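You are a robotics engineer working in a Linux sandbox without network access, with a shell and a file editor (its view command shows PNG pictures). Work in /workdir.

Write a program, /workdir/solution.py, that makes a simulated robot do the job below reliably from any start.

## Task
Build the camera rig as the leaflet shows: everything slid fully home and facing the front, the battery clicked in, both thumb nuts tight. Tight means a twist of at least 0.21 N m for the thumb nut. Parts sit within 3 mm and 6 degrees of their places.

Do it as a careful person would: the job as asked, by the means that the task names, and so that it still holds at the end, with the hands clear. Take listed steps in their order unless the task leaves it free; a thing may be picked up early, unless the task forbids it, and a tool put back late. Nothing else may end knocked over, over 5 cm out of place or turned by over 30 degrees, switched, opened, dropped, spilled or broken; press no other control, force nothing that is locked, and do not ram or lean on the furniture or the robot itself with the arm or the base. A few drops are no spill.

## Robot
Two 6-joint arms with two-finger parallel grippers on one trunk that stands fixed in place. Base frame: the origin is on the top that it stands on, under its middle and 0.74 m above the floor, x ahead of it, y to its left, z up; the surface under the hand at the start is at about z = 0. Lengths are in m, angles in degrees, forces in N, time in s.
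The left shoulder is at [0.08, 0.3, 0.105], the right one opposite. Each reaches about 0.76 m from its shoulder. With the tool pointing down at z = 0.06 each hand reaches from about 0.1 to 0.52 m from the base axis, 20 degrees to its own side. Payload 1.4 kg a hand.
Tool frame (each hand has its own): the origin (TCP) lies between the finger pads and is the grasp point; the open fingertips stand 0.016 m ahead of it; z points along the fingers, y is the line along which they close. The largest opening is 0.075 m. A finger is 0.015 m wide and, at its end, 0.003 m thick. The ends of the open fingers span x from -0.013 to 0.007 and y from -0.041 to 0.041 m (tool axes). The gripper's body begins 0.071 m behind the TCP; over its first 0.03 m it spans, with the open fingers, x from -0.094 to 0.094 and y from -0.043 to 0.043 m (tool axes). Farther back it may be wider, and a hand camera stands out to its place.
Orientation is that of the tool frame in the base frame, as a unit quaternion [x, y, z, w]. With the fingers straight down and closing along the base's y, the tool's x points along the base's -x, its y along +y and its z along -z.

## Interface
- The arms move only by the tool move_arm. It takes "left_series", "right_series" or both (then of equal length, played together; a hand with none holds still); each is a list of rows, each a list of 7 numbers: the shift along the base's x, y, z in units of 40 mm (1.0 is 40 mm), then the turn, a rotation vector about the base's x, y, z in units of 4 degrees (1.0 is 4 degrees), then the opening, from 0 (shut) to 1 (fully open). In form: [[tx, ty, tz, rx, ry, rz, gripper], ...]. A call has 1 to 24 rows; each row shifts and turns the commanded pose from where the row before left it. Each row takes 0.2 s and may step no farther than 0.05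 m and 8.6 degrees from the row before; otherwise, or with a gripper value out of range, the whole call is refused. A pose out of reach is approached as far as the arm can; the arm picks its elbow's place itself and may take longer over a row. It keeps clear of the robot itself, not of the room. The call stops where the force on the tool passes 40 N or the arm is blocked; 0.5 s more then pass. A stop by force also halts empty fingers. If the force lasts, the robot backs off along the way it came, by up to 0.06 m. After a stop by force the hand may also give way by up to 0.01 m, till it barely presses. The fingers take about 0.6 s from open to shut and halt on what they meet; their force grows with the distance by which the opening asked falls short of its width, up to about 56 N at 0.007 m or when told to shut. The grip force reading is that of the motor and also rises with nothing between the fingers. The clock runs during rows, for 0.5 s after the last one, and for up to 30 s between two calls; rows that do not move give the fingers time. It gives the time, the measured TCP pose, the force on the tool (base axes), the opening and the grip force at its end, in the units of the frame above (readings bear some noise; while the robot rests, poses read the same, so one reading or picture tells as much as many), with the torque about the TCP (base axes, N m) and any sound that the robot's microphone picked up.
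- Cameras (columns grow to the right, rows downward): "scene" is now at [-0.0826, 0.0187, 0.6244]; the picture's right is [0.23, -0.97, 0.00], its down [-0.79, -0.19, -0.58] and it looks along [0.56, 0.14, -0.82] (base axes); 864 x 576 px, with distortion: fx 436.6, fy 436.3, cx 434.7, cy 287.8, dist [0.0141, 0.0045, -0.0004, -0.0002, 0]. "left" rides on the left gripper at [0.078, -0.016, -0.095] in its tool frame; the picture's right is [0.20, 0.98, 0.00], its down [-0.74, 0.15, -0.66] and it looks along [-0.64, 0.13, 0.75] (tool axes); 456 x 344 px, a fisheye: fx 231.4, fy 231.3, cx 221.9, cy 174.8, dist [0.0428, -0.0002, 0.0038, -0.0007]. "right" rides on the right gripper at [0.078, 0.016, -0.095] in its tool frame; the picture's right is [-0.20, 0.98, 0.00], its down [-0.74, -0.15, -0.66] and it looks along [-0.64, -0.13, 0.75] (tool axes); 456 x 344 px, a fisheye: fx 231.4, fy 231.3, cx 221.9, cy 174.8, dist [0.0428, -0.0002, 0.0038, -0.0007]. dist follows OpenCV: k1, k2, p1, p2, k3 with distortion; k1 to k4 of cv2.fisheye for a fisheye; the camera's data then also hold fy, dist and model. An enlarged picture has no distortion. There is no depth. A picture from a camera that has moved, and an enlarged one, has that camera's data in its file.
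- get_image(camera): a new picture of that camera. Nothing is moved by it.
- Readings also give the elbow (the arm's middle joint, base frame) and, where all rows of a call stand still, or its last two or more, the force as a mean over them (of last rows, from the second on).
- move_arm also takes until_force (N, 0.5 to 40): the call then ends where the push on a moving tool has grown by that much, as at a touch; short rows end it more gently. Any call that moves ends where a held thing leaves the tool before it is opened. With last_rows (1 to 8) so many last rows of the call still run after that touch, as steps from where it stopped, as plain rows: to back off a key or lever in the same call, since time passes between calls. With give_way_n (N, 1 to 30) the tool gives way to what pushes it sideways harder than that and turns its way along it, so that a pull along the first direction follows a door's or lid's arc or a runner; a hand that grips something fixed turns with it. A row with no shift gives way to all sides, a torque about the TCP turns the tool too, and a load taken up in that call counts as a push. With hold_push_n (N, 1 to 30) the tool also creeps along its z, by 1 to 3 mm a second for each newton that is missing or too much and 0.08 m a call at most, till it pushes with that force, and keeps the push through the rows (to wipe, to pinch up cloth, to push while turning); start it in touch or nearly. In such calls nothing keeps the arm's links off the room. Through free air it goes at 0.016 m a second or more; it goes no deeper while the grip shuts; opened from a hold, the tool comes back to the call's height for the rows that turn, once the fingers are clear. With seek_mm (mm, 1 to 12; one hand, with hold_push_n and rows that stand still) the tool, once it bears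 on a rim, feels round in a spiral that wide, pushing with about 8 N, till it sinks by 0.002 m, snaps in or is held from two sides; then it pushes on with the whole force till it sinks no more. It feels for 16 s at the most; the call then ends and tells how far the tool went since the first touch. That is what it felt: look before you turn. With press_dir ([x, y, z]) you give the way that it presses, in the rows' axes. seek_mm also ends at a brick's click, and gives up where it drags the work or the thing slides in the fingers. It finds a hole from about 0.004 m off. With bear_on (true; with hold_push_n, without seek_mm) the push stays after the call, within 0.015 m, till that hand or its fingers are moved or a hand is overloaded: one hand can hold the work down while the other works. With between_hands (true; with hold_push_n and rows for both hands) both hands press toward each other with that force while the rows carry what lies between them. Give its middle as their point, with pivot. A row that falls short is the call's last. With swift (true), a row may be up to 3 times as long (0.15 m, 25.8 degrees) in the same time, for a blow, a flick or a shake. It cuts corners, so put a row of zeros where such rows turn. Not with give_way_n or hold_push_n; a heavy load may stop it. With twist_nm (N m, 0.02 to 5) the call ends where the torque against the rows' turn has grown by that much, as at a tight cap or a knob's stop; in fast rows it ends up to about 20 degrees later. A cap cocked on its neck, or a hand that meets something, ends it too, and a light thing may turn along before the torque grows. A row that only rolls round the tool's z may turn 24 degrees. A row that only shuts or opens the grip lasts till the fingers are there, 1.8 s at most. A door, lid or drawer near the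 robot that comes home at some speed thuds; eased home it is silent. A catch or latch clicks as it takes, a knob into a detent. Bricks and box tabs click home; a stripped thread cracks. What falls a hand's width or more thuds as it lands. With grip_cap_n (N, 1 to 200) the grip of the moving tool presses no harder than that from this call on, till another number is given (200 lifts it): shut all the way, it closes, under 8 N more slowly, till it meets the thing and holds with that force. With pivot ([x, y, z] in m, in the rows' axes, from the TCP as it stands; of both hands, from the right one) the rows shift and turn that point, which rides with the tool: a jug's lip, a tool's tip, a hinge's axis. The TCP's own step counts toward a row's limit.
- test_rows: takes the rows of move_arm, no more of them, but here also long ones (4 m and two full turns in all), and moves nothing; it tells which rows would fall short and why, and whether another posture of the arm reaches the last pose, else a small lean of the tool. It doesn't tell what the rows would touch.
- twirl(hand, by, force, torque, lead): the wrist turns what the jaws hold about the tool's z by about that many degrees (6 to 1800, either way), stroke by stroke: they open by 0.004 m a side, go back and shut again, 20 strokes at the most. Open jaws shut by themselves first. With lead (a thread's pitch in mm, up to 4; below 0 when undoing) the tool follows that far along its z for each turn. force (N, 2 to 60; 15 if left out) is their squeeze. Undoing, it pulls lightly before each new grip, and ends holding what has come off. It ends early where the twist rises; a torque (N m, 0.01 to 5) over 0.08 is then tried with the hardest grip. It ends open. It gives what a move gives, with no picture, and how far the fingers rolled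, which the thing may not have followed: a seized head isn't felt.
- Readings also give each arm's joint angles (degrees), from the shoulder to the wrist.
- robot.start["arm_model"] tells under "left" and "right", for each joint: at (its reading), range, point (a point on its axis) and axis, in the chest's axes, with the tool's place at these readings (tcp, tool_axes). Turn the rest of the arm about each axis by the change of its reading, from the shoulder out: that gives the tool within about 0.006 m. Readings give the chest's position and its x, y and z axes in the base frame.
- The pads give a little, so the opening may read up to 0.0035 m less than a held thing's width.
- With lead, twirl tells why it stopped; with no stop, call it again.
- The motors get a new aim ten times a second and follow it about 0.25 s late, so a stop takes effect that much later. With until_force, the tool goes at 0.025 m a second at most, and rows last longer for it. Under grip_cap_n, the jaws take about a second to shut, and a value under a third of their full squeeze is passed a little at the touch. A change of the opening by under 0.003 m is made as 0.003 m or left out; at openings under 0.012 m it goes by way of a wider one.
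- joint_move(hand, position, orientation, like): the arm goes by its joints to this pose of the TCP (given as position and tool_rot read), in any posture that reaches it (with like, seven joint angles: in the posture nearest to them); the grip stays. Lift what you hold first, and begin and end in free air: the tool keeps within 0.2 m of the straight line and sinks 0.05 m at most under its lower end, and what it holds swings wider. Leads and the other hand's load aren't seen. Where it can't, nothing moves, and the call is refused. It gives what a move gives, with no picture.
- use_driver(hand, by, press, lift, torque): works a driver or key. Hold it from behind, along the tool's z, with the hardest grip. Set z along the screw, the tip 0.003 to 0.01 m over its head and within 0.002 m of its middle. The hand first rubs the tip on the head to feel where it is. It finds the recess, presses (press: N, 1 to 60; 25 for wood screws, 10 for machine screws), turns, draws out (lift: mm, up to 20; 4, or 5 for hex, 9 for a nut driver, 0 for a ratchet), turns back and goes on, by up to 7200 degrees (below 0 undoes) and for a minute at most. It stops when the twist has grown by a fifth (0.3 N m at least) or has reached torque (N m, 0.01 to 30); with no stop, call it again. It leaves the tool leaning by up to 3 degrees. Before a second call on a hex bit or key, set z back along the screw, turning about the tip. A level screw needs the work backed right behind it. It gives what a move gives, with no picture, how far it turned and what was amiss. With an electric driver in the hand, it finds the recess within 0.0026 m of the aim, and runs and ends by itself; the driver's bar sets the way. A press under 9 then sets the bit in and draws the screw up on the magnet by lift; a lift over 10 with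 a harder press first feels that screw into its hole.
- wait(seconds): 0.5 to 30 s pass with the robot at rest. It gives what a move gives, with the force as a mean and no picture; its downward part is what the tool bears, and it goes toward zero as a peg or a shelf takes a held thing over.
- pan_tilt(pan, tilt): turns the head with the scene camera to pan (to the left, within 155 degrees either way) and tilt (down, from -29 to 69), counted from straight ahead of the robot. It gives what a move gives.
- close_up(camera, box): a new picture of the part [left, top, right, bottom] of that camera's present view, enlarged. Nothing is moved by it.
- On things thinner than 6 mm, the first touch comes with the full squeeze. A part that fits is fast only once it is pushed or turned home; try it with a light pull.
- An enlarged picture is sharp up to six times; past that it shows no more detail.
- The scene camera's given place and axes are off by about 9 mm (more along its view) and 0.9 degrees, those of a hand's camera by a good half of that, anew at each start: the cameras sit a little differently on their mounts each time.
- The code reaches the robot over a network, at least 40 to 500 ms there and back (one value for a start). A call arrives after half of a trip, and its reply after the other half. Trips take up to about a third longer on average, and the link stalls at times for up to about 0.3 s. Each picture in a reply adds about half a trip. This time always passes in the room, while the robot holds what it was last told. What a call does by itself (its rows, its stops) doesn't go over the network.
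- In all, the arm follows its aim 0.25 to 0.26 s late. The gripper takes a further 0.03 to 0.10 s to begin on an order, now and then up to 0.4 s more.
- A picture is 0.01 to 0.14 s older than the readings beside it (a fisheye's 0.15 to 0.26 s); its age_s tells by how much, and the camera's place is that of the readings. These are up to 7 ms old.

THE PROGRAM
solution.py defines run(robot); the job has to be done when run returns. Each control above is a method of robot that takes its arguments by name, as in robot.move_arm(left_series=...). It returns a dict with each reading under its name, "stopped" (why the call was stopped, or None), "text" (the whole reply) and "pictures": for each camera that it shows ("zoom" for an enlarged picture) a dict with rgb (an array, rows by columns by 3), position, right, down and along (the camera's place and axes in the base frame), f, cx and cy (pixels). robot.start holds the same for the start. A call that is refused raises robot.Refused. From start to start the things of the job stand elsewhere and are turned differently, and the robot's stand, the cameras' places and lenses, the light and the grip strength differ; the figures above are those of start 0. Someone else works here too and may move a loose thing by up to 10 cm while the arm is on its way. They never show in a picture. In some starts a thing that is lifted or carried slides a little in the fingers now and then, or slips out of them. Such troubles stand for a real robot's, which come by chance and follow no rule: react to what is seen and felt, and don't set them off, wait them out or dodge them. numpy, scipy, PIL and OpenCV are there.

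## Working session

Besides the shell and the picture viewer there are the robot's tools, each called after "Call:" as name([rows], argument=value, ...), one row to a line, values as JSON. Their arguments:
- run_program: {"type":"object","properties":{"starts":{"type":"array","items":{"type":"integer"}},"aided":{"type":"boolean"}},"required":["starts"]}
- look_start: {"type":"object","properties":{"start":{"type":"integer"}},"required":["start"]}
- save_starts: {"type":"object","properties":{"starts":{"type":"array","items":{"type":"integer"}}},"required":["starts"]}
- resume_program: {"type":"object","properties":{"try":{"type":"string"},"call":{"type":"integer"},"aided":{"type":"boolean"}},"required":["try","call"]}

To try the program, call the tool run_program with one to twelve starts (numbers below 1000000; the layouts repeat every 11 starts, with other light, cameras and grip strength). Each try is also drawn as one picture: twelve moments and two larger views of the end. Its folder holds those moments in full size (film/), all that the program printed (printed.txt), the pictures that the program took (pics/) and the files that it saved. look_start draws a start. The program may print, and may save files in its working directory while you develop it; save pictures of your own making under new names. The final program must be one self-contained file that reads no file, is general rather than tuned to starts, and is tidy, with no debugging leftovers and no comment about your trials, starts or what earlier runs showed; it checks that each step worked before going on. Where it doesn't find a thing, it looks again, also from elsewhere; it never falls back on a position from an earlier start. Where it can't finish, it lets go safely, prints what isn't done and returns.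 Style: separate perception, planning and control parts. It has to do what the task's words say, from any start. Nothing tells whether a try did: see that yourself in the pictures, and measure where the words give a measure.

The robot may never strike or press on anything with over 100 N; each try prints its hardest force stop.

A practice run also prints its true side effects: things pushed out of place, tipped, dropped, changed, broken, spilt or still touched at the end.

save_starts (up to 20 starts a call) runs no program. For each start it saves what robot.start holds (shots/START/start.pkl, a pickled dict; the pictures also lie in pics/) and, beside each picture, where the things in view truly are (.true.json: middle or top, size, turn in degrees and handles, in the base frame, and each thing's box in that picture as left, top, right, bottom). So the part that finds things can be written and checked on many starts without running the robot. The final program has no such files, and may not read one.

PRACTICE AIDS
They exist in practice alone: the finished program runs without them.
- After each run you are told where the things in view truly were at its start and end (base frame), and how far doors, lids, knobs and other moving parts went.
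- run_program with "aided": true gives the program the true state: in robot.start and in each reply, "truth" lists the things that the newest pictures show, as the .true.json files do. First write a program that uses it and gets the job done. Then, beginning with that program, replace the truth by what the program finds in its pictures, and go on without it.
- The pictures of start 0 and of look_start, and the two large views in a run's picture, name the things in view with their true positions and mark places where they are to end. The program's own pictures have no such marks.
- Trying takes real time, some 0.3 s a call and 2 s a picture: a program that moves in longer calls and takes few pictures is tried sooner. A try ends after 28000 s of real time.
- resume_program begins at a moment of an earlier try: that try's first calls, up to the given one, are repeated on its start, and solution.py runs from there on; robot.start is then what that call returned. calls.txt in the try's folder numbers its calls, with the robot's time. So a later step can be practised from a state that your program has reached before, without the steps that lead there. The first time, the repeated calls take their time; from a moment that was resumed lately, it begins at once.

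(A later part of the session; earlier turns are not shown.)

```bash
cd /workdir && cat src/i_control.py
```

```text
# =====================================================================================
# Control: moving a soft arm with friction in its joints
# =====================================================================================

class Trouble(Exception):
    """A step did not work; it may be tried anew."""


class Driver:
    """Moves one arm. Postures are those that the joints should read; the commands lie beyond them.

    A small filter learns how far the robot's own aim lies from the reckoned one, the sag and the friction.
    """

    STIFFNESS = np.array([80.0, 80, 80, 5, 5, 5])
    FRICTION = np.array([0.25, 0.45, 0.55, 0.43, 0.4, 0.38]) * DEG
    SCATTER = np.array([0.12, 0.18, 0.18, 0.18, 0.12, 0.14]) * DEG
    AIM_DOUBT = np.diag(np.concatenate([spread_of(2.5, 0.5), np.zeros(12)]) ** 2)
    ROWS = 24

    def __init__(self, world, arm):
        self.world, self.robot, self.arm, self.kinematics = world, world.robot, arm, arm.kinematics
        self.command, self.opening, self.squeeze = arm.q.copy(), WIDEST, None
        self.lean, self.sag, self.friction = np.zeros(6), np.zeros(6), self.FRICTION.copy()
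        self.doubt = self.AIM_DOUBT + np.diag(np.concatenate([np.zeros(6), self.SCATTER, 0.2 * self.FRICTION]) ** 2)
        self.force, self.moment, self.heard = np.zeros(3), np.zeros(3), ""

    def rows(self, commands):
        """Rows of move_arm through some commanded postures, split where they are too long."""
        rows, before = [], self.kinematics.tool(self.command)
        for q in commands:
            q = np.clip(q, self.kinematics.low + 0.3 * DEG, self.kinematics.high - 0.3 * DEG)
            q[2] = max(q[2], 17 * DEG)
            distance, angle = pose_gap(before, self.kinematics.tool(q))
            count = int(max(distance / 0.045, angle / (7.5 * DEG))) + 1
            for T in self.kinematics.tool(np.linspace(self.command, q, count + 1)[1:]):
                rows.append([*(T[:3, 3] - before[:3, 3]) / 0.04, *rotvec(T[:3, :3] @ before[:3, :3].T) / (4 * DEG),
                             self.opening / WIDEST])
                before = T
            self.command = q
        return np.array(rows).tolist()

    def send(self, commands, **options):
        hand, rows = self.arm.hand, self.rows(commands)
        for first in range(0, len(rows), self.ROWS):
            reply = self.robot.move_arm(**{hand + "_series": rows[first:first + self.ROWS]}, **options)
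            self.world.read(reply)
            self.force, self.moment = np.array(reply[hand + "_contact_force"]), np.array(reply[hand + "_ft_torque"])
            self.heard += "".join(line for line in reply["text"].split("\n") if line.startswith("heard"))
            if reply["stopped"] or "out of reach" in reply["text"]:
                self.command, self.lean = self.arm.q.copy(), np.zeros(6)
                self.doubt += 2 * self.AIM_DOUBT
                raise Trouble(f"the {hand} arm was stopped: {reply['stopped'] or 'out of reach'}")
            if self.arm.load is not None and not self.arm.load.grasp.fills(self.arm.width):
                raise Trouble(f"the {self.arm.load.kind} has slipped")

    def give(self, q, force, point):
        """How far the commands must lie beyond a posture for the hand to exert a force at a point of the tool."""
        lever = self.kinematics.tool(q)[:3, :3] @ point
        return self.kinematics.jacobian(q).T @ np.concatenate([force, np.cross(lever, force)]) / self.STIFFNESS

    def bearing(self, q):
        """The part of the command that carries the load."""
        load = self.arm.load
        if load is None:
            return self.sag
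        return self.sag + self.give(q, 9.81 * HANDLINGS[load.kind].mass * Z, apply(load.local, load.model.centre))

    def commands(self, postures):
        found, before = [], self.arm.q
        for q in postures:
            self.lean = np.clip(self.lean + (q - before) / (0.15 * DEG), -1, 1)
            found.append(q + self.lean * self.friction + self.bearing(q))
            before = q
        return found

    def learn(self, start):
        """Takes in where the joints have come to rest in free air."""
        q, axes = self.arm.q, np.eye(6)
        axes[3:, 3:] = self.kinematics.tool(q)[:3, :3]
        slopes = np.hstack([np.linalg.solve(self.kinematics.jacobian(q), axes), np.eye(6), np.diag(self.lean)])
        sliding = (np.abs(self.lean) > 0.99) & (np.abs(q - start) > 0.1 * DEG)
        noise = np.diag(np.where(sliding, self.SCATTER, self.friction) ** 2)
        miss = self.command - self.lean * self.friction - self.bearing(q) - q
        if miss @ np.linalg.solve(slopes @ self.doubt @ slopes.T + noise, miss) > 40:
            self.doubt += self.AIM_DOUBT
        gain = self.doubt @ slopes.T @ np.linalg.inv(slopes @ self.doubt @ slopes.T + noise)
        step = gain @ miss
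        self.doubt -= gain @ slopes @ self.doubt
        self.command = self.command - slopes[:, :6] @ step[:6]
        self.sag, self.friction = self.sag + step[6:12], self.friction + step[12:]

    def forget(self, travel):
        """The sag that was learnt in one place holds less in the next."""
        keep = np.ones(18)
        keep[6:12] = math.exp(-travel / 0.12 - 0.05)
        self.sag = self.sag * keep[6:12]
        self.doubt = self.doubt * np.outer(keep, keep) + np.diag((1 - keep ** 2) * np.tile(1.3 * self.SCATTER, 3) ** 2)

    def follow(self, postures, free=True):
        """Passes through postures, one a row; free tells that nothing is touched at the end."""
        start = self.arm.q
        if free:
            self.forget(stride(start, postures[-1]))
        commands = self.commands(postures)
        self.send(commands + commands[-1:])
        distance, angle = pose_gap(*self.kinematics.tool(np.array([postures[-1], self.arm.q])))
        if free and (distance > 0.025 or angle > 7 * DEG):
            self.doubt += 4 * self.AIM_DOUBT
            raise Trouble(f"the {self.arm.hand} arm has met something")
        if free:
            self.learn(start)

    def home_in(self, goal, onward, miss, tolerance):
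        """Comes up to a posture till miss() is small, each joint from the side that it will go on from."""
        run_up = np.where(onward < goal, -1, 1) * np.maximum(np.abs(onward - goal), 0.3 * DEG)
        for attempt in range(8):
            self.follow([goal - share * run_up for share in (0.7, 1, 1, 0.6, 0.3, 0.1, 0)], free=False)
            self.sag = self.sag + (0.8 if attempt < 2 else 0.55) * np.clip(goal - self.arm.q, -DEG, DEG)
            if miss() < tolerance * (1 + 0.1 * attempt):
                break

    def carry_on(self, changes):
        """Shifts the present command by some changes of posture, one a row."""
        commands = list(self.command + changes)
        self.send(commands + commands[-1:])

    def press(self, postures, force, point, ramp=2):
        """Passes through postures while the hand exerts a force (base axes) at a point of the tool."""
        postures = [postures[0]] * (ramp - 1) + list(postures)
        commands = [command + min(1, (i + 1) / ramp) * self.give(q, force, point)
                    for i, (q, command) in enumerate(zip(postures, self.commands(postures)))]
        self.send(commands + commands[-1:])

    def relax(self, rows=2):
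        """Takes the force off where the hand stands."""
        self.lean = np.zeros(6)
        easy = self.arm.q + self.bearing(self.arm.q)
        self.send([*np.linspace(self.command, easy, rows)[1:], easy])

    def posture(self, T):
        q, room = self.arm.posture_for(T)
        if np.min(room) < 0:
            raise Trouble(f"a pose is out of the {self.arm.hand} arm's reach")
        return q

    def first_free(self, tools):
        """The posture for the first of some tool poses that is within reach and has room, or else for the last."""
        q, room = self.arm.posture_for(np.array(tools))
        fitting = np.flatnonzero((room > 2 * DEG) & (self.space().clearance(q) > 5 * MM))
        return q[fitting[0]] if len(fitting) else self.posture(tools[-1])

    def postures_near(self, tools):
        """Postures for tool poses, kept within the joints' ranges."""
        q = self.arm.posture_for(np.array(tools))[0]
        return list(np.clip(q, self.kinematics.low + DEG, self.kinematics.high - DEG))

    def line(self, goal, step=8 * MM):
        """Postures along the straight way to a true tool pose."""
        start = self.arm.tool.pose()
        distance, angle = pose_gap(start, goal)
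        count = int(max(distance, 0.15 * angle) / step) + 1
        return self.posture(np.array([blend(start, goal, (i + 1) / count) for i in range(count)]))

    def glide(self, goal, step=8 * MM, free=True):
        self.follow(self.line(goal, step), free)

    def withdraw(self, offset):
        """Shifts the hand (base axes); where a joint is at its end, the hand leans instead."""
        postures, start = [self.arm.q], self.kinematics.tool(self.arm.q)
        for share in np.linspace(0, 1, int(np.linalg.norm(offset) / (6 * MM)) + 2)[1:]:
            postures.append(self.kinematics.nearest(pose(share * offset) @ start, postures[-1]))
        self.follow(postures[1:], free=False)

    def space(self):
        load = self.arm.load
        return Space(self.arm, self.world.obstacles(self.arm), self.world.wall,
                     self.opening if load is None else self.arm.width, None if load is None else (load.model, load.local))

    def way_to(self, goal, demands):
        """A way to a posture that keeps the first gap and height of some that it can."""
        space = self.space()
        demands = demands or [(0.025, 0.11)] * (self.arm.load is None) + [(0.025, 0.0), (0.01, 0.0)]
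        return next(filter(None, (Router(space, self.arm.q, goal, *demand).find() for demand in demands)), None)

    def travel(self, goal, demands=()):
        """Goes through free space to a posture, the slower the nearer it is to something."""
        space, way = self.space(), self.way_to(goal, demands)
        if way is None:
            raise Trouble(f"there is no free way for the {self.arm.hand} arm")
        postures = []
        for a, b in zip(way, way[1:]):
            fine = between(a, b, 4 * MM)
            along = stride(a, fine)
            pace = np.clip(4 * MM + 0.7 * space.clearance(fine), 6 * MM, 0.04)
            pace[[0, -1]] = np.minimum(pace[[0, -1]], 0.01)
            pace = np.sqrt((pace ** 2 + 0.012 * np.abs(along[:, None] - along)).min(1))
            times = np.concatenate([[0], np.cumsum(np.diff(along) / pace[1:])])
            shares = np.interp(np.linspace(0, times[-1], int(times[-1]) + 2)[1:], times, np.linspace(0, 1, len(fine)))
            postures += list(a + shares[:, None] * (b - a))
        self.follow(postures)

    def shut(self, squeeze):
        options = {} if squeeze == self.squeeze else {"grip_cap_n": squeeze}
        self.opening, self.squeeze = 0.0, squeeze
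        self.send([self.command] * 3, **options)

    def open(self, opening):
        self.opening = min(opening, WIDEST)
        self.follow([self.arm.q] * 3, free=False)

    def park(self, demands=()):
        """Folds the arm away to its own side."""
        postures = np.array([self.arm.folded(swing) for swing in (110, 125, 95, 140)])
        if stride(postures, self.arm.q).min() > 0.03:
            self.travel(postures[self.space().clearance(postures).argmax()], demands)


class Drivers(dict):
    """The drivers of both arms."""

    def __init__(self, world):
        super().__init__({arm: Driver(world, arm) for arm in world.arms})

    def use(self, arm):
        """An arm's driver, once the other arm is out of its way."""
        for other, driver in self.items():
            if other is not arm:
                driver.park()
        return self[arm]
```

```bash
cd /workdir && cat dev/hooks.py dev/m10.py dev/lg.sh dev/build.py dev/ed.py; cat src/h_looks.py src/g_paths.py
```

```text
# ---- development hooks ----
import pickle, io, os, sys, time, json
np.set_printoptions(precision=2, suppress=True, linewidth=200)
class Counted:
    def __init__(s, robot, n=0): s.r = robot; s.n = n; s.start = robot.start; s.Refused = robot.Refused; s.truth = {}; s.last = None
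    def __getattr__(s, name):
        f = getattr(s.r, name)
        def g(**k):
            r = f(**k); s.n += 1; s.last = r
            if r.get('truth'): s.truth = r['truth']
            if name != 'close_up' and name != 'get_image':
                t = r.get('text', '')
                extra = [l for l in t.split('\n') if any(w in l.lower() for w in ('sound', 'heard', 'click', 'thud', 'slip', 'short'))]
                if extra: say('   text:', ' | '.join(extra)[:300])
            return r
        return g
ROBOT = None
LOG = open('log.txt', 'w')
def fmt(a):
    if isinstance(a, np.ndarray) and a.shape == (6,): return '[' + ' '.join(f'{v:.1f}' for v in a / spread_of(1, 1)) + ']'
    if isinstance(a, (float, np.floating)): return f'{a:.4g}'
    return str(a)
def say(*a): LOG.write(f'{ROBOT.n if ROBOT else 0} ' + ' '.join(map(fmt, a)) + '\n'); LOG.flush()
def spy(cls, name, after):
    f = getattr(cls, name) if isinstance(cls, type) else globals()[name]
    def g(*a, **k):
        r = f(*a, **k); t = after(r, *a, **k)
        if t is not None: say(f'  {name}', *t)
        return r
    if isinstance(cls, type): setattr(cls, name, g)
    else: globals()[name] = g
def mis(s):
    a, b, c = s.misfit(); return f'short {a/MM:.1f} beside {b/MM:.1f} turn {c/DEG:.1f}'
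def frc(s): return np.round(s.host.pose()[:3, :3].T @ s.driver.force, 0)
def tiperr(s): return np.round((apply(s.body.pose_in(s.host), s.tips) - apply(s.joint.at(0), s.tips)) / MM, 1).tolist()
spy(Fitting, 'try_mouth', lambda r, s, d, a: (a, r, tiperr(s), frc(s)))
spy(Fitting, 'approach', lambda r, s: (tiperr(s), 'doubt', np.sqrt(np.diag(s.body.doubt(s.host)))))
spy(Fitting, 'wiggle', lambda r, s, *a: (a, mis(s), frc(s)))
spy(Fitting, 'slide_to', lambda r, s, *a: ('   ', mis(s), frc(s)))
spy(Fitting, 'advance', lambda r, s: (mis(s),))
spy(Fitting, 'inspect', lambda r, s, c: (mis(s),))
spy(Fitting, 'regrasp', lambda r, s: (mis(s),))
spy(Fitting, 'twist', lambda r, s, a: (f'{r:.2f} h {s.short()/MM:.1f} w {s.arm.width/MM:.1f}',))
spy(Driver, 'home_in', lambda r, s, g, o, m, t: (f'{m()/MM:.2f}',))
spy(Handler, 'reach', lambda r, s, b, h, *a: (pose_twist(inv(b.pose() @ h.tool()) @ h.arm.tool.pose()),))
spy(Handler, 'seize', lambda r, s, b, h: None if b.joint else (f'{h.arm.width/MM:.1f}/{h.grasp.pinch.width}', ROBOT.last[h.arm.hand + '_grasp_force']))
spy(Handler, 'check_load', lambda r, s, a: (pose_twist(inv(a.load.grasp.pads()) @ inv(a.load.local) @ pose(a.load.grasp.pinch.contact())),))
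def describe(leg):
    if leg is None: return 'NONE'
    T = leg.body.pose() @ leg.pick.tool()
    return f"{leg.body.kind} {leg.pick.arm.hand[0]}{leg.pick.grasp.pinch.centre}{'S'*leg.pick.grasp.skewed}{np.arccos(-T[2,2])/DEG:.0f}deg cost {leg.cost:.1f} " + ('PASS' if leg.taker else 'seat' if leg.goal is None else f'put {leg.goal[:2,3].round(2)}')
spy(None, 'plan_leg', lambda r, *a: (describe(r),))
spy(None, 'plan_stroke', lambda r, *a: (r and (r[0].hand, round(np.arccos(-r[1].tool[2, 2]) / DEG), 6 * len(r[2]) - 6),))
_learn = Driver.learn
def _l(s, start):
    with open('follow.pkl', 'ab') as f: pickle.dump(dict(hand=s.arm.hand, start=start, q=s.arm.q, miss=s.command - s.lean * s.friction - s.bearing(s.arm.q) - s.arm.q, lean=s.lean.copy(), friction=s.friction.copy(), load=s.arm.load and s.arm.load.kind), f)
    _learn(s, start)
Driver.learn = _l
_tr = Trouble.__init__
def _t(s, *a): _tr(s, *a); say('TROUBLE', *a)
Trouble.__init__ = _t
SHARED = {**{'M' + k: v for k, v in MODELS.items()}, **{'H' + k: v for k, v in HANDLINGS.items()}}
class P(pickle.Pickler):
    def persistent_id(s, o):
        if isinstance(o, Counted): return 'robot'
        if isinstance(o, type) and globals().get(o.__name__) is o and o.__module__ == World.__module__: return 'C' + o.__name__
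        if isinstance(o, (Model, Handling)): return next(k for k, v in SHARED.items() if v is o)
class U(pickle.Unpickler):
    def persistent_load(s, k): return ROBOT if k == 'robot' else globals()[k[1:]] if k[0] == 'C' else SHARED[k]
Scout.__getstate__ = lambda s: {k: v for k, v in s.__dict__.items() if k != 'start'}
Finder.__getstate__ = lambda s: {**s.__dict__, 'patterns': {}}
def _gs(s): return {**s.__dict__, 'rgb': None, 'ov': None, '_levels': []}
View.__getstate__ = _gs
def save(state, tag):
    with open(f'state_{tag.replace(" ", "_")}.pkl', 'wb') as f: pickle.dump(ROBOT.n, f); P(f).dump(state)
    say('SAVED', tag)
def load(path):
    with open(path, 'rb') as f: ROBOT.n = pickle.load(f); return U(f).load()
_init = Sighting.__init__
SHOTS = [0]
def _sight(s, world, view, camera, frame, pieces, leeway=0.0):
    _init(s, world, view, camera, frame, pieces, leeway)
    s.view, s.name = view, getattr(frame, 'kind', 'tool')
    if s.length > 0 and CFG.get('draw', 1):
        cams, poses = s.fit.place(s.fit.x); s.px = Edges(view, cams[0], s.fit.models, poses, s.fit.wanted, 3, 1500).pixels
Sighting.__init__ = _sight
def _seen(s, w, view, camera, body, tell=True):
    if s.length > 0 and CFG.get('draw', 1):
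        if not hasattr(view, 'ov'): view.ov = (255 * (view.rgb[:, :, ::-1] / 255.) ** .6).astype('u1').copy(); view.n = ROBOT.n
        for x, y in np.rint(s.px).astype(int):
            if 0 <= y < view.ov.shape[0] and 0 <= x < view.ov.shape[1]: view.ov[y, x] = (255, 0, 255) if s.good else (0, 255, 255)
        cv2.imwrite(f'ov{view.n:04d}.jpg', view.ov, [1, 88])
    if s.length > 0 and tell: say('     see', camera.name[0], s.name, f'{s.score:.2f} {s.length*1e3:.0f}mm', s.fit.x, 'WIDE' * (np.ndim(s.leeway) > 0) + ('' if s.good else ' BAD' if s.shown else ' few'))
spy(World, 'observe', _seen)
def kind_of(n): return {'leaflet': 'easel'}.get(n.split()[-1], n.split()[-1])
def layout_of(robot):
    tr = robot.start['truth']; tr = tr['things'] if isinstance(tr, dict) else tr
    st = next(t for t in tr if 'stand' in t['name'])
    lay = min(LAYOUTS.values(), key=lambda l: np.linalg.norm(np.array(l[0]['centre']) - st['centre']))
    out = []
    for t in lay:
        n = kind_of(t['name']); T = flat_pose(*t['centre'][:2], t['yaw'] * DEG, .005 if n == 'filter' else 0)
        out.append((n, T @ rest(n, LYING) if t['tilt'] else T))
    return out
def truth_world(robot, w=None):
    w = w or World(robot)
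    for n, T in layout_of(robot):
        b = next(b for b in w.missing() if b.kind == n); suppose(b, b.model, None, T, 1.5, 1, True); b.astray = False; b.certainty = 99; w.on_table.append(T[:2, 3])
    return w
TRUE = []
def off(kind, T):
    if not TRUE: return ''
    k = kind.replace('filled_', ''); m = MODELS[k]
    U = min((U for n, U in TRUE if n == k), key=lambda U: np.linalg.norm(apply(U, m.centre) - apply(T, m.centre)))
    d = np.linalg.norm(apply(U, m.centre) - apply(T, m.centre)) / MM; a = min(pose_gap(T @ S, U)[1] for S in symmetries_of(k)) / DEG
    return f'{"T" if d < 20 and a < 12 else "R" if d < 20 else "F"}{d:.0f}/{a:.0f}'
def _trials(r, s, body, view, camera, centre):
    if CFG.get('draw', 1) and r:
        best = max(r, key=lambda t: t.evidence).sighting; best.name = body.kind; _seen(best, s.world, view, camera, body, False)
    return (camera.name[0], body.kind, ' '.join(f'[{off(body.kind, t.guess.pose)} g{t.guess.score:.2f} f{t.sighting.score:.2f} e{t.evidence:.0f}]' for t in r))
spy(Finder, 'trials', _trials)
spy(Finder, 'accept', lambda r, s, t, rv: (t.body.kind, off(t.body.kind, t.body.pose()), f'cert {t.body.certainty:.0f}', t.body.centre()))
spy(Finder, 'recall', lambda r, s, c, b: (b.kind, not b.astray))
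spy(Finder, 'search', lambda r, s, c, *a: (c.name, 'missing', [b.kind for b in s.world.missing()], f'cpu {time.process_time():.0f}'))
spy(World, 'lose', lambda r, s, b: (b.kind,))
spy(Scout, 'go_to_lookout', lambda r, s, l: (len(l), r and r.hand, r and r.tool.pose()[:3, 3]))
spy(Scout, 'overlook', lambda r, s, b, h: (r,))
spy(Scout, 'calibrate', lambda r, s, a: (a.hand, np.round(a.links.errors[:6] / DEG, 1).tolist()))
import traceback
_persist = Job.persist
def _p(s, action, attempts):
    def act():
        try: action()
        except Trouble: raise
        except Exception: say('CRASH', traceback.format_exc()); raise
    return _persist(s, act, attempts)
Job.persist = _p
def truth_of(body):
    tr = ROBOT.truth; tr = tr['things'] if isinstance(tr, dict) else tr
    c = [t for t in tr if kind_of(t['name']) == body.kind]
    return min(c, key=lambda t: np.linalg.norm(body.centre() - t['centre'])) if c else None
class Stop(BaseException): pass
_fit = Job.fit
def _f(s, joint, tol):
    if s.fitting is None and (s.done or ['start'])[-1] not in s.__dict__.setdefault('saved', []):
        s.saved.append((s.done or ['start'])[-1]); save(s, s.saved[-1])
        if CFG.get('until') == s.saved[-1]: raise Stop
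    say('=====', joint.name, f'cpu {time.process_time():.0f}', time.strftime('%H:%M:%S'))
    if s.world.setbacks > CFG.get('setbacks', 99): raise Stop
    _fit(s, joint, tol)
Job.fit = _f
def run(robot):
    global ROBOT
    ROBOT = Counted(robot)
    if 'state' in CFG: job = load('/workdir/runs/' + CFG['state'])
    else:
        if robot.start.get('truth'): TRUE.extend(layout_of(robot))
        job = Job(ROBOT)
    try:
        if 'state' in CFG: job.scout.start = lambda: None
        if CFG.get('until') == 'found':
            job.persist(job.scout.start, 1); job.persist(lambda: job.scout.find_missing(8), 1); say('END', [f'{b.kind[:4]} {off(b.kind, b.pose())} c{b.certainty:.0f}' for b in job.world.known()], 'MISSING', [b.kind for b in job.world.missing()])
        else: job.run()
    except Stop: pass
    say('FINISHED', job.done, f'cpu {time.process_time():.0f}', time.strftime('%H:%M:%S'))
#!/bin/bash
for r in runs/$1*; do echo $r; grep -vE "  see.*([^DE]|D )$|SAVED|check_load|  reach|seize|slide_to${2:+|$2}" $r/log.txt | sed -E 's/ +/ /g' | cut -c1-150; done
import sys,glob,json
main=sys.argv[1]; cfg=dict(a.split('=',1) for a in sys.argv[2:])
for k,v in cfg.items():
    try: cfg[k]=eval(v)
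    except Exception: pass
s=''.join(open(f).read() for f in sorted(glob.glob('src/*.py')))
s+='\nCFG = '+repr(cfg)+'\nLAYOUTS = '+repr(json.load(open('dev/layouts.json')))+'\n'+open('dev/hooks.py').read()+open(main).read()
compile(s,'solution.py','exec'); open('solution.py','w').write(s)
def sub(fn, *pairs):
    s=open(fn).read()
    for a,b in zip(pairs[::2],pairs[1::2]):
        assert s.count(a)==1,(fn,s.count(a),a)
        s=s.replace(a,b)
    open(fn,'w').write(s)
def cut(fn,a,b,new):
    s=open(fn).read(); i=s.index(a); j=s.index(b,i) if b else len(s)
    open(fn,'w').write(s[:i]+new+s[j:])


# =====================================================================================
# Planning: where to look from
# =====================================================================================

def plan_lookout(world, arms, points, weights, distance, gap, subject=None, earlier=()):
    """An arm, and a posture high in free air, from which its camera sees the most of some points.

    They are best seen from about the given distance, and not from the side of an earlier eye.
    """
    random, options = np.random.default_rng([world.setbacks, len(earlier), len(points)]), []
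    heaviest = np.argsort(-weights)[:120]
    points, weights = points[heaviest], weights[heaviest] / weights[heaviest].sum()
    middle = weights @ points
    for arm in arms:
        limits = np.array([110, 180, 180, 180, 50, 110]) * DEG
        low, high = np.maximum(arm.kinematics.low + 10 * DEG, -limits), np.minimum(arm.kinematics.high - 10 * DEG, limits)
        q = random.uniform(low, high, (40000, 6))
        tools = arm.true_tool(q)
        fits = (tools[:, 2, 3] > 0.15) & (tools[:, 2, 3] < 0.35) & (tools[:, 2, 2] < 0)
        q, tools = q[fits], tools[fits]
        cameras = tools @ arm.camera.local
        ways = points - cameras[:, None, :3, 3]
        lengths = np.linalg.norm(ways, axis=2)
        ways /= lengths[..., None]
        ahead = unit(cameras[:, :3, 2] - 0.15 * cameras[:, :3, 1])
        worth = np.clip(((ways @ ahead[..., None])[..., 0] - 0.78) / 0.1, 0, 1) * (ways[..., 2] < -0.45) * (ways[..., 2] > -0.97)
        worth *= weights / (1 + (lengths / distance) ** 4)
        for eye in earlier:
            worth *= np.clip(np.linalg.norm(unit(cameras[:, :3, 3] - middle) - unit(eye - middle), axis=1) / 0.7, 0.05, 1)[:, None]
        worth /= (1 + 0.3 * stride(arm.q, q))[:, None]
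        space = Space(arm, world.obstacles_when_parked(arm, []), world.wall, WIDEST)
        best = np.argsort(-worth.sum(1))[:400]
        best = best[space.height(q[best]) > 0.15][:200]
        screens = [(body.model, body.pose()) for body in world.known() if body is not subject] + [(POLE, np.eye(4))]
        for i in best[space.clearance(q[best], gap + MM) > gap][:20] if len(best) else ():
            fingers = [(model, tools[i] @ local) for model, local in arm.hand_pieces(WIDEST)[:2]]
            options.append((worth[i] @ unhidden(screens + fingers, cameras[i, :3, 3], points), arm, q[i]))
    return [option[1:] for option in sorted(options, key=lambda option: -option[0]) if option[0] > 0]


def plan_overlook(space, tool):
    """A posture above a tool's pose, clear of the things on the table if that can be had."""
    arm = space.arm
    inward = unit((arm.kinematics.base - tool[:3, 3]) * [1, 1, 0])
    rise = max(0.0, 0.125 - space.height(arm.posture_for(tool[None])[0])[0])
    postures, costs = [], []
    for share, nearer in itertools.product((1.0, 0.7, 0.4, 0.0), (0.0, 0.04)):
        q = arm.posture_for(pose(share * rise * Z + nearer * inward) @ tool)[0]
        postures.append(np.clip(q, arm.kinematics.low + 4 * DEG, arm.kinematics.high - 4 * DEG))
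        costs.append(0.05 * (1 - share) + 0.2 * nearer + 0.2 * stride(q, postures[-1]))
    postures = np.array(postures)
    return postures[(np.array(costs) - 3 * space.clearance(postures, 0.025)).argmin()]


# =====================================================================================
# Planning: free space and paths
# =====================================================================================

LEVERS = np.array([0.5, 0.5, 0.42, 0.27, 0.2, 0.14])
FAR = 0.05


def stride(a, b):
    """About how far the hand travels between two postures."""
    return np.linalg.norm((b - a) * LEVERS, axis=-1)


def between(a, b, step):
    return a + np.linspace(0, 1, int(stride(a, b) / step) + 2)[:, None] * (b - a)


def distance_field(model, T):
    """The distance of points from a placed model; it is rough beyond `within`."""
    back = inv(T)

    def distance(points, within):
        local = apply(back, points)
        found = model.box_distance(local)
        near = found < within
        if near.any():
            found[near] = model.distance(local[near])
        return found

    return distance


class Space:
    """Tells how far an arm, with a given opening and load, stays from everything else."""

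    def __init__(self, arm, obstacles, wall, opening, load=None):
        self.arm, self.wall = arm, wall
        self.obstacles = [(distance_field(model, T), apply(T, model.centre), model.radius) for model, T in obstacles]
        parts = [(finger.skin(7 * MM) + side * opening / 2 * Y, 0.0) for side, finger in zip(SIDES, FINGERS)]
        parts.append((PALMS[arm.hand].skin(14 * MM), 4 * MM))
        if load is not None:
            parts.append((apply(load[1], load[0].skin(7 * MM)), 0.0))
        self.points = np.vstack([points for points, _ in parts])
        self.pads = np.concatenate([np.full(len(points), pad) for points, pad in parts])
        self.centres = (self.points.min(1) + self.points.max(1)) / 2
        self.radii = np.linalg.norm(self.points - self.centres[:, None], axis=2).max(1) + self.pads
        counts = (0, 6, 2, 6, 2, 2)
        self.bead_limb = np.repeat(np.arange(6), counts)
        self.bead_share = np.concatenate([(np.arange(n) + 1) / n for n in counts if n])[:, None]
        self.bead_radii = Kinematics.LIMB_RADII[self.bead_limb] + 5 * MM

    def narrow(self, gaps, tools, centres, distance):
        """Lowers the gaps to those that the hand and its load leave to a distance field."""
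        rough = distance(centres, gaps.max() + self.radii) - self.radii
        postures, groups = np.nonzero(rough < gaps[:, None])
        if len(postures):
            points = self.points[groups] @ tools[postures, :3, :3].transpose(0, 2, 1) + tools[postures, None, :3, 3]
            np.minimum.at(gaps, postures, distance(points, gaps.max() + 4 * MM).min(1) - self.pads[groups])

    def height(self, q):
        """About how far the hand and its load stay above the table."""
        tools = self.arm.true_tool(q)
        return (tools[:, 2, :3] @ self.centres.T - 0.5 * self.radii).min(1) + tools[:, 2, 3]

    def clearance(self, q, far=FAR):
        """The smallest gap in each posture (n, 6), or `far` where it is wider."""
        tools, read = self.arm.true_tool(q), self.arm.kinematics.tool(q)
        centres, read_centres = [self.centres @ T[:, :3, :3].transpose(0, 2, 1) + T[:, None, :3, 3] for T in (tools, read)]
        limbs = self.arm.kinematics.limbs(q)
        beads = limbs[:, self.bead_limb, 0] * (1 - self.bead_share) + limbs[:, self.bead_limb, 1] * self.bead_share
        everything = np.concatenate([beads, centres], 1).reshape(-1, 3)
        low, high = everything.min(0), everything.max(0)
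        fields = [lambda points, _: points[..., 2], lambda points, _: points @ self.wall[:3] + self.wall[3]]
        fields += [field for field, middle, radius in self.obstacles
                   if np.linalg.norm(middle - np.clip(middle, low, high)) < radius + far + 0.06]
        gaps = np.full(len(q), far)
        for distance in fields:
            np.minimum(gaps, (distance(beads, far + 0.06) - self.bead_radii).min(1), out=gaps)
            self.narrow(gaps, tools, centres, distance)
        for mount in MOUNTS:
            self.narrow(gaps, read, read_centres, distance_field(mount, np.eye(4)))
        for limb in (0, 1):
            start, along = limbs[:, None, limb, 0], limbs[:, None, limb, 1] - limbs[:, None, limb, 0]
            share = np.clip(((centres - start) * along).sum(2) / (along * along).sum(2), 0, 1)[..., None]
            own = np.linalg.norm(centres - start - share * along, axis=2) - Kinematics.LIMB_RADII[limb]
            np.minimum(gaps, (own - 0.7 * self.radii).min(1), out=gaps)
        return gaps


class Router:
    """Finds a way between two postures that keeps a gap to everything and a height above the table."""

    def __init__(self, space, start, goal, wanted, height):
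        self.space, self.kinematics, self.wanted, self.height = space, space.arm.kinematics, wanted, height
        self.ends = np.array([start, goal])
        self.end_gaps, self.end_heights = space.clearance(self.ends), space.height(self.ends)
        self.random = np.random.default_rng(1)

    def allowed(self, q):
        """Whether postures keep the gap and the height; both shrink toward the two ends to what these have."""
        away = stride(q[:, None], self.ends)
        gap = np.minimum(self.wanted, (np.minimum(self.end_gaps, 0.7 * self.end_gaps) - MM + 0.1 * away).min(1))
        height = np.minimum(self.height, (self.end_heights - 0.01 + 0.4 * away).min(1))
        return (self.space.clearance(q, self.wanted + MM) > gap) & (self.space.height(q) > height)

    def free(self, a, b):
        return all(self.allowed(between(a, b, step)).all() for step in (0.08, 0.012))

    def stops(self, count, width):
        """Free postures: above and behind both ends, and all round the straight way."""
        tools = self.kinematics.tool(self.ends)[self.random.integers(0, 2, count)]
        up, back = self.random.uniform(0, 0.15, (2, count, 1))
        tools[:, :3, 3] += up * Z - back * tools[:, :3, 2]
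        raised = self.kinematics.solve(tools)[0]
        along = self.ends[0] + self.random.uniform(-0.1, 1.1, (count, 1)) * (self.ends[1] - self.ends[0])
        along += width * self.random.uniform(0, 1, (count, 1)) * (self.random.normal(size=(count, 6)) - [0, 0.8, 0, 0, 0, 0])
        q = np.clip(np.vstack([raised, along]), self.kinematics.low + 3 * DEG, self.kinematics.high - 3 * DEG)
        q = q[self.allowed(q)]
        return q[np.argsort(stride(q[:, None], self.ends).sum(1) * self.random.uniform(1, 1.3, len(q)))]

    def find(self):
        if self.free(*self.ends):
            return list(self.ends)
        trees = [[self.ends[0]]], [[self.ends[1]]]
        for width in (0.4, 0.7, 1.0, 1.4):
            for stop in self.stops(25, width):
                joined = []
                for tree in trees:
                    nearest = sorted(tree[1:], key=lambda way: stride(way[-1], stop))[:2]
                    way = next((way for way in tree[:1] + nearest if self.free(way[-1], stop)), None)
                    if way:
                        tree.append(way + [stop])
                        joined.append(way)
                if len(joined) == 2:
                    return self.shorten(joined[0] + [stop] + joined[1][::-1])
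        return None

    def shorten(self, way):
        for i in range(len(way) - 2, 0, -1):
            if self.free(way[i - 1], way[i + 1]):
                del way[i]
        return way
```

```bash
cd /workdir && cat src/e_belief.py; grep -n "out of reach" -B12 -A5 runs/035_start106/log.txt | cut -c1-260 | tail -40
```

```text
# =====================================================================================
# Perception: one Kalman filter for the arms, the cameras and the things
# =====================================================================================

def adjoint(T):
    """Takes a twist from the axes of a pose to the axes that the pose is given in."""
    x, y, z = T[:3, 3]
    A = np.zeros((6, 6))
    A[:3, :3] = A[3:, 3:] = T[:3, :3]
    A[:3, 3:] = np.array([[0, -z, y], [z, 0, -x], [-y, x, 0]]) @ T[:3, :3]
    return A


def scatter(deviations, axes):
    """The covariance of a frame's twist, from its deviations about some axes within the frame."""
    root = adjoint(axes) * deviations
    return root @ root.T


class Belief:
    """The joint covariance of the errors of all frames."""

    def __init__(self):
        self.owners, self.covariance = [], np.zeros((0, 0))

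    def add(self, owner, deviations):
        first = len(self.covariance)
        self.owners.append(owner)
        self.covariance = np.pad(self.covariance, (0, len(deviations)))
        slots = slice(first, len(self.covariance))
        self.covariance[slots, slots] = np.diag(deviations ** 2)
        return slots

    def transform(self, slots, rows):
        """Makes some unknowns stand for the given combinations of all unknowns."""
        self.covariance[slots] = rows @ self.covariance
        self.covariance[:, slots] = self.covariance @ rows.T

    def scale(self, slots, factor):
        self.covariance[slots] *= factor
        self.covariance[:, slots] *= factor

    def update(self, frame, origin, seen, information, pull):
        """Takes in a measurement of a frame's pose against an origin, as a twist from the pose `seen`."""
        total = np.zeros(len(self.covariance))
        for _ in range(2):
            slopes = frame.slopes(origin)
            across = self.covariance @ slopes.T
            gain = across @ np.linalg.inv(np.eye(6) + information @ slopes @ across)
            present = pose_twist(inv(seen) @ frame.pose_in(origin))
            step = gain @ (pull + information @ (slopes @ total - present)) - total
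            for owner in self.owners:
                owner.nudge(step[owner.slots])
            total += step
        self.covariance = self.covariance - gain @ information @ across.T
        self.covariance = (self.covariance + self.covariance.T) / 2


class Frame:
    """A pose that is fixed to a parent (None: the table) and is known up to a small twist."""

    def __init__(self, belief, parent, local, deviations):
        self.belief, self.parent, self.local = belief, parent, local
        self.slots = belief.add(self, deviations)

    def pose(self):
        return self.local if self.parent is None else self.parent.pose() @ self.local

    def pose_in(self, origin):
        return self.pose() if origin is None else inv(origin.pose()) @ self.pose()

    def twists(self):
        """How the frame moves, in base axes, with each unknown of the belief."""
        twists = np.zeros((6, len(self.belief.covariance))) if self.parent is None else self.parent.twists()
        twists[:, self.slots] += adjoint(self.pose())
        return twists

    def slopes(self, origin):
        """How the frame moves against an origin, in its own axes, with each unknown."""
        return adjoint(inv(self.pose())) @ (self.twists() - (0 if origin is None else origin.twists()))

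    def doubt(self, origin):
        slopes = self.slopes(origin)
        return slopes @ self.belief.covariance @ slopes.T

    def nudge(self, step):
        self.local = self.local @ twist_pose(step)

    def attach(self, parent):
        """Lets the frame move with another parent from now on."""
        self.belief.transform(self.slots, self.slopes(parent))
        self.parent, self.local = parent, self.pose_in(parent)

    def place(self, parent, local, deviations):
        """Forgets where the frame was."""
        self.parent, self.local = parent, local
        self.belief.scale(self.slots, 0.0)
        self.loosen(deviations)

    def relabel(self, symmetry):
        """Describes the same thing by axes that are turned by one of its symmetries."""
        rows = np.zeros((6, len(self.belief.covariance)))
        rows[:, self.slots] = adjoint(inv(symmetry))
        self.belief.transform(self.slots, rows)
        self.local = self.local @ symmetry

    def loosen(self, deviations, axes=np.eye(4)):
        """Allows for an unseen motion, given about some axes within the frame."""
        self.belief.covariance[self.slots, self.slots] += scatter(deviations, axes)

    def expect(self, origin, local, deviations, axes=np.eye(4)):
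        """Takes in that the frame has about this pose against an origin."""
        root = adjoint(inv(axes)) / deviations[:, None]
        self.belief.update(self, origin, local, root.T @ root, np.zeros(6))


class Links:
    """The chain of an arm. Unknown are its footing, each joint's zero, and how each bends under its load."""

    MASSES = np.array([1.47, 0.98, 0.47, 0.4, 0.7])
    BACKLASH = 0.12 * DEG

    def __init__(self, belief, kinematics, q):
        self.kinematics, self.q, self.play = kinematics, q, 0.0
        self.base = Frame(belief, None, pose(kinematics.base, rot(-0.8 * DEG * Y)),
                          spread_of([30, 15, 15], [0.35, 0.4, 0.15]))
        self.errors = DEG * np.array([0, 0.25, 0.35, 0, 0, 0, 0, 0.045, 0.02, 0.47, 1.2, 0])
        self.slots = belief.add(self, DEG * np.array([0.4, 0.4, 0.7, 2.5, 1.4, 2.5, 0, 0.02, 0.03, 0.2, 0.3, 0.4]))

    def read(self, q):
        self.play = np.clip(self.play + q[0] - self.q[0], -self.BACKLASH, self.BACKLASH)
        self.q = q

    def gravity(self, q):
        """The torque that the arm's own weight puts on each joint."""
        points, axes, T = self.kinematics.chain(q)
        hand = T[..., :3, 3] - 0.04 * T[..., :3, 0] - 0.1 * T[..., :3, 2]
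        centres = np.concatenate([(points[..., 1:4, :] + points[..., 2:5, :]) / 2, points[..., 4:5, :], hand[..., None, :]], -2)
        carried = np.triu(np.ones((6, 6)))[:, 1:] * self.MASSES * 9.81
        moment = carried @ centres - carried.sum(1)[:, None] * points
        return moment[..., 0] * axes[..., 1] - moment[..., 1] * axes[..., 0]

    def bends(self, q):
        """True joint angles less the read ones."""
        return self.errors[:6] + self.errors[6:] * self.gravity(q)

    def footing(self):
        return self.base.pose() @ pose(-self.kinematics.base)

    def true_angles(self):
        return self.q + self.bends(self.q) - self.play * np.eye(6)[0]

    def pose(self):
        return self.footing() @ self.kinematics.tool(self.true_angles())

    def twists(self):
        points, axes, _ = self.kinematics.chain(self.true_angles())
        joints = adjoint(self.footing()) @ np.hstack([np.cross(points, axes), axes]).T
        twists = self.base.twists()
        twists[:, self.slots] += np.hstack([joints, joints * self.gravity(self.q)])
        return twists

    def nudge(self, step):
        self.errors = self.errors + step


class Slack(Frame):
    """What the chain's model leaves out; it changes as the arm moves."""

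    SIZE = spread_of(1.0, 0.3)

    def __init__(self, belief, links):
        super().__init__(belief, links, np.eye(4), self.SIZE)

    def fade(self, travel):
        keep = math.exp(-travel / 0.2 - min(travel / 0.05, 0.06))
        self.local = twist_pose(keep * pose_twist(self.local))
        self.belief.scale(self.slots, keep)
        self.loosen(self.SIZE * math.sqrt(1 - keep ** 2))


class Body(Frame):
    """One of the things. `grasp` tells how it is held and `joint` where it has been fitted.

    A thing is `astray` till it is found, and `tumbled` if it may lie in any way.
    Its `certainty` is the evidence against its facing another way.
    """

    def __init__(self, belief, kind, local, deviations):
        super().__init__(belief, None, local, deviations)
        self.kind, self.model = kind, MODELS[kind]
        self.grasp, self.joint, self.setbacks = None, None, 0
        self.astray, self.tumbled, self.certainty = True, False, 0.0

    def relabel(self, symmetry):
        super().relabel(symmetry)
        if self.grasp is not None:
            self.grasp = self.grasp._replace(tool=inv(symmetry) @ self.grasp.tool)

    def centre(self):
        return apply(self.pose(), self.model.centre)

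    def pieces(self):
        return [(self.model, np.eye(4))]

    def level_axes(self):
        """Axes at the thing's middle that lie like those of the base."""
        return pose(self.model.centre, self.pose()[:3, :3].T)

    def was_seen(self):
        return self.centre()[2] > -0.5

    def play(self):
        """How the thing may have moved unseen: in the fingers, on its host or on the table."""
        if self.grasp is not None:
            return scatter(spread_of([4, 0.1, 4], [0.2, 7, 0.2]), self.grasp.pads())
        if self.parent is not None:
            way = 0.0 if self.joint is None else np.abs(self.joint.way)
            return scatter(spread_of(1 + 3 * way, 1.5), pose(self.model.centre))
        return scatter(spread_of([4, 4, 0.05], [0.05, 0.05, 4]), self.level_axes())
38-39      see l holder 0.76 531mm [-2.1 0.8 2.6 0.3 0.2 0.0] 
39-39      see l battery 0.91 365mm [-2.0 1.1 -2.2 -0.2 -0.3 -0.0] 
40-39      see l camera 0.89 1387mm [0.2 -0.3 0.1 -0.0 0.2 0.3] 
41-39      see l hood 1.13 489mm [-0.1 0.1 -0.3 -0.0 0.1 -0.1] 
42-40   go_to_lookout 20 left [0.44 0.06 0.23]
43-41      see l filter 0.76 223mm [-0.9 -3.9 -1.1 -0.0 -0.0 -0.1] 
44-41      see l stand 0.93 2345mm [0.4 -0.4 0.4 0.0 -0.0 -0.1] 
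45-41      see l holder 1.12 554mm [0.1 1.5 -0.2 -0.1 -0.0 -0.4] 
46-41      see l nut 1.08 161mm [0.2 -0.3 -0.3 -0.0 0.0 -0.1] 
47-41      see l bar 1.03 698mm [-0.5 0.5 1.1 0.1 0.2 -0.1] 
48-41      see l camera 0.97 1164mm [0.2 0.3 -0.1 0.0 0.2 -0.2] 
49-41   calibrate left [0.1, 0.2, 0.6, 2.6, 0.2, -2.6]
50:45    text: right hand out of reach, approached as far as the arm can: row 5 (row 5: the arm can't take that pose from this posture; short by 0.01 m and 2.0 degrees)
51:45 TROUBLE the right arm was stopped: out of reach
52-45 END ['stan T0/0 c16', 'ease T1/0 c16', 'hold T1/0 c16', 'filt T4/2 c16', 'came T1/0 c16', 'batt T1/1 c16', 'hood T1/2 c11', 'grip T1/5 c16', 'grip T1/7 c16', 'bar T1/0 c16', 'nut T1/5 c16', 'nut T1/6 c16', 'ligh T1/1 c16', 'micr T2/0 c12', 'wind T1/0 c6'
53-45 FINISHED [] cpu 28 07:47:22
```

```bash
cd /workdir && tail -5 runs/035_start106/calls.txt | cut -c1-1500; cat dev/c1.py; grep -n "class Kinematics" -A95 src/a_geometry.py
```

```text
41 80.5 s get_image
42 86.5 s move_arm
43 89.8 s move_arm
44 95.5 s move_arm
45 97.2 s move_arm
import sys; sys.path.insert(0,'/workdir/dev')
exec(open('dev/env.py').read())
import pickle, json
CFG={}; LAYOUTS=json.load(open('dev/layouts.json'))
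os.chdir('/tmp'); exec(open('/workdir/dev/hooks.py').read()); os.chdir('/workdir')
class Dummy: start=None; Refused=Exception
ROBOT=Counted(Dummy())
CFG['draw']=0
def pic_of(d): return dict(d['pic'],rgb=cv2.imdecode(d['pic']['jpg'],1))
def offline(run):
    S,D=pickle.load(open(f'runs/{run}/data.pkl','rb')); r=Dummy(); r.start=S; return Counted(r),D
def set_arms(w,d):
    for a,q,p in zip(w.arms,d['q'],d['play']):
        a.tool.fade(stride(a.q,q)); a.links.read(q); a.links.play=p; a.q=q
RUNS=[f'033_start{n}' for n in [110,*range(100,110),9]]
96:class Kinematics:
97-    """One arm. Its joints: swing, shoulder, elbow, wrist pitch, wrist yaw, roll (radians)."""
98-
99-    UPPER = 0.264
100-    FORE = (0.245, 0.060)
101-    WRIST = 0.074
102-    TOOL = np.array([0.044, 0.0, 0.1663])
103-    SHOULDER_OUT = 0.02
104-    SHOULDER_HEIGHT = 0.105
105-    LIMB_RADII = np.array([0.05, 0.045, 0.05, 0.04, 0.04, 0.036])
106-
107-    def __init__(self, hand, model):
108-        self.sign = -1.0 if hand == "left" else 1.0
109-        self.base = np.array([model["point"][0][0], model["point"][0][1], 0.0])
110-        ends = [self.from_reading(end) for end in np.array(model["range"], float).T]
111-        self.low, self.high = np.minimum(*ends), np.maximum(*ends)
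112-
113-    def from_reading(self, angles):
114-        a = np.asarray(angles, float)
115-        return DEG * np.array([self.sign * a[0], a[1], a[3], a[4], self.sign * (90 - a[5]), self.sign * a[6]])
116-
117-    def measure(self, angles, T):
118-        """Joint angles that suit both their own readings and that of the tool."""
119-        q, weights = self.from_reading(angles), 1 / spread_of(0.08, 0.07)
120-        own, slopes = self.tool(q), self.jacobian(q) * weights[:, None]
121-        miss = np.concatenate([T[:3, 3] - own[:3, 3], rotvec(T[:3, :3] @ own[:3, :3].T)]) * weights
122-        return q + np.linalg.solve(slopes.T @ slopes + np.eye(6) / (0.04 * DEG) ** 2, slopes.T @ miss)
123-
124-    def chain(self, q):
125-        """Joint points (..., 6, 3), joint axes (..., 6, 3) and tool pose (..., 4, 4)."""
126-        q = np.asarray(q, float)
127-        c, s = np.cos(q[..., 0]), np.sin(q[..., 0])
128-        out = np.stack([c, s, 0 * c], -1)
129-        side = np.stack([-s, c, 0 * c], -1)
130-        up = np.zeros_like(out) + Z
131-
132-        def pitched(angle):
133-            return np.sin(angle)[..., None] * out + np.cos(angle)[..., None] * up
134-
135-        def mix(angle, a, b):
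136-            return np.cos(angle)[..., None] * a + np.sin(angle)[..., None] * b
137-
138-        fore = q[..., 1] + q[..., 2]
139-        hand = fore + q[..., 3]
140-        base = np.zeros_like(out) + self.base
141-        shoulder = base + self.SHOULDER_OUT * out + self.SHOULDER_HEIGHT * up
142-        elbow = shoulder + self.UPPER * pitched(q[..., 1])
143-        wrist = elbow + self.FORE[0] * pitched(fore) + self.FORE[1] * pitched(fore - math.pi / 2)
144-        ahead, over = pitched(hand), pitched(hand - math.pi / 2)
145-        centre = wrist + self.WRIST * ahead
146-        z = mix(q[..., 4], ahead, side)
147-        across = mix(q[..., 4], side, -ahead)
148-        x, y = mix(q[..., 5], -over, across), mix(q[..., 5], across, over)
149-        T = np.zeros(q.shape[:-1] + (4, 4))
150-        T[..., :3, 0], T[..., :3, 1], T[..., :3, 2] = x, y, z
151-        T[..., :3, 3] = centre + self.TOOL[0] * x + self.TOOL[2] * z
152-        T[..., 3, 3] = 1
153-        return (np.stack([base, shoulder, elbow, wrist, centre, centre], -2),
154-                np.stack([up, side, side, side, over, z], -2), T)
155-
156-    def tool(self, q):
157-        return self.chain(q)[2]
158-
159-    def limbs(self, q):
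160-        """The links as rods: their ends (..., 6, 2, 3). LIMB_RADII holds their radii."""
161-        points, axes, _ = self.chain(q)
162-        base, shoulder, elbow, wrist, centre = np.moveaxis(points[..., :5, :], -2, 0)
163-        length, rise = self.FORE
164-        across = (rise * (wrist - elbow) + length * np.cross(wrist - elbow, axes[..., 2, :])) / (length ** 2 + rise ** 2)
165-        crank, housing = elbow + rise * across, centre + 0.06 * axes[..., 4, :]
166-        ends = (base, shoulder), (shoulder, elbow), (elbow, crank), (crank, wrist), (wrist, housing), (housing, centre)
167-        return np.stack([np.stack(pair, -2) for pair in ends], -3)
168-
169-    def jacobian(self, q):
170-        """Shift of the TCP and turn of the tool, in base axes, per radian of each joint."""
171-        points, axes, T = self.chain(q)
172-        return np.vstack([np.cross(axes, T[:3, 3] - points).T, axes.T])
173-
174-    def solve(self, T):
175-        """Joint angles for tool poses (..., 4, 4), and how far (radians) they stay inside their ranges."""
176-        x, z = T[..., :3, 0], T[..., :3, 2]
177-        centre = T[..., :3, 3] - self.TOOL[0] * x - self.TOOL[2] * z - self.base
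178-        swing = np.arctan2(centre[..., 1], centre[..., 0])
179-        out = np.stack([np.cos(swing), np.sin(swing), 0 * swing], -1)
180-        side = np.stack([-np.sin(swing), np.cos(swing), 0 * swing], -1)
181-        yaw = np.arcsin(np.clip((z * side).sum(-1), -1, 1))
182-        hand = (np.arctan2((z * out).sum(-1), z[..., 2]) + math.pi / 4) % (2 * math.pi) - math.pi / 4
183-        ahead = np.sin(hand)[..., None] * out + np.cos(hand)[..., None] * Z
184-        over = np.cross(ahead, side)
185-        roll = np.arctan2((x * np.cross(over, z)).sum(-1), -(x * over).sum(-1))
186-        wrist = centre - self.WRIST * ahead
187-        r, h = (wrist * out).sum(-1) - self.SHOULDER_OUT, wrist[..., 2] - self.SHOULDER_HEIGHT
188-        fore, crank = math.hypot(*self.FORE), math.atan2(self.FORE[1], self.FORE[0])
189-        cosine = (r * r + h * h - self.UPPER ** 2 - fore ** 2) / (2 * self.UPPER * fore)
190-        bend = np.arccos(np.clip(cosine, -1, 1))
191-        shoulder = np.arctan2(r, h) - np.arctan2(fore * np.sin(bend), self.UPPER + fore * np.cos(bend))
```

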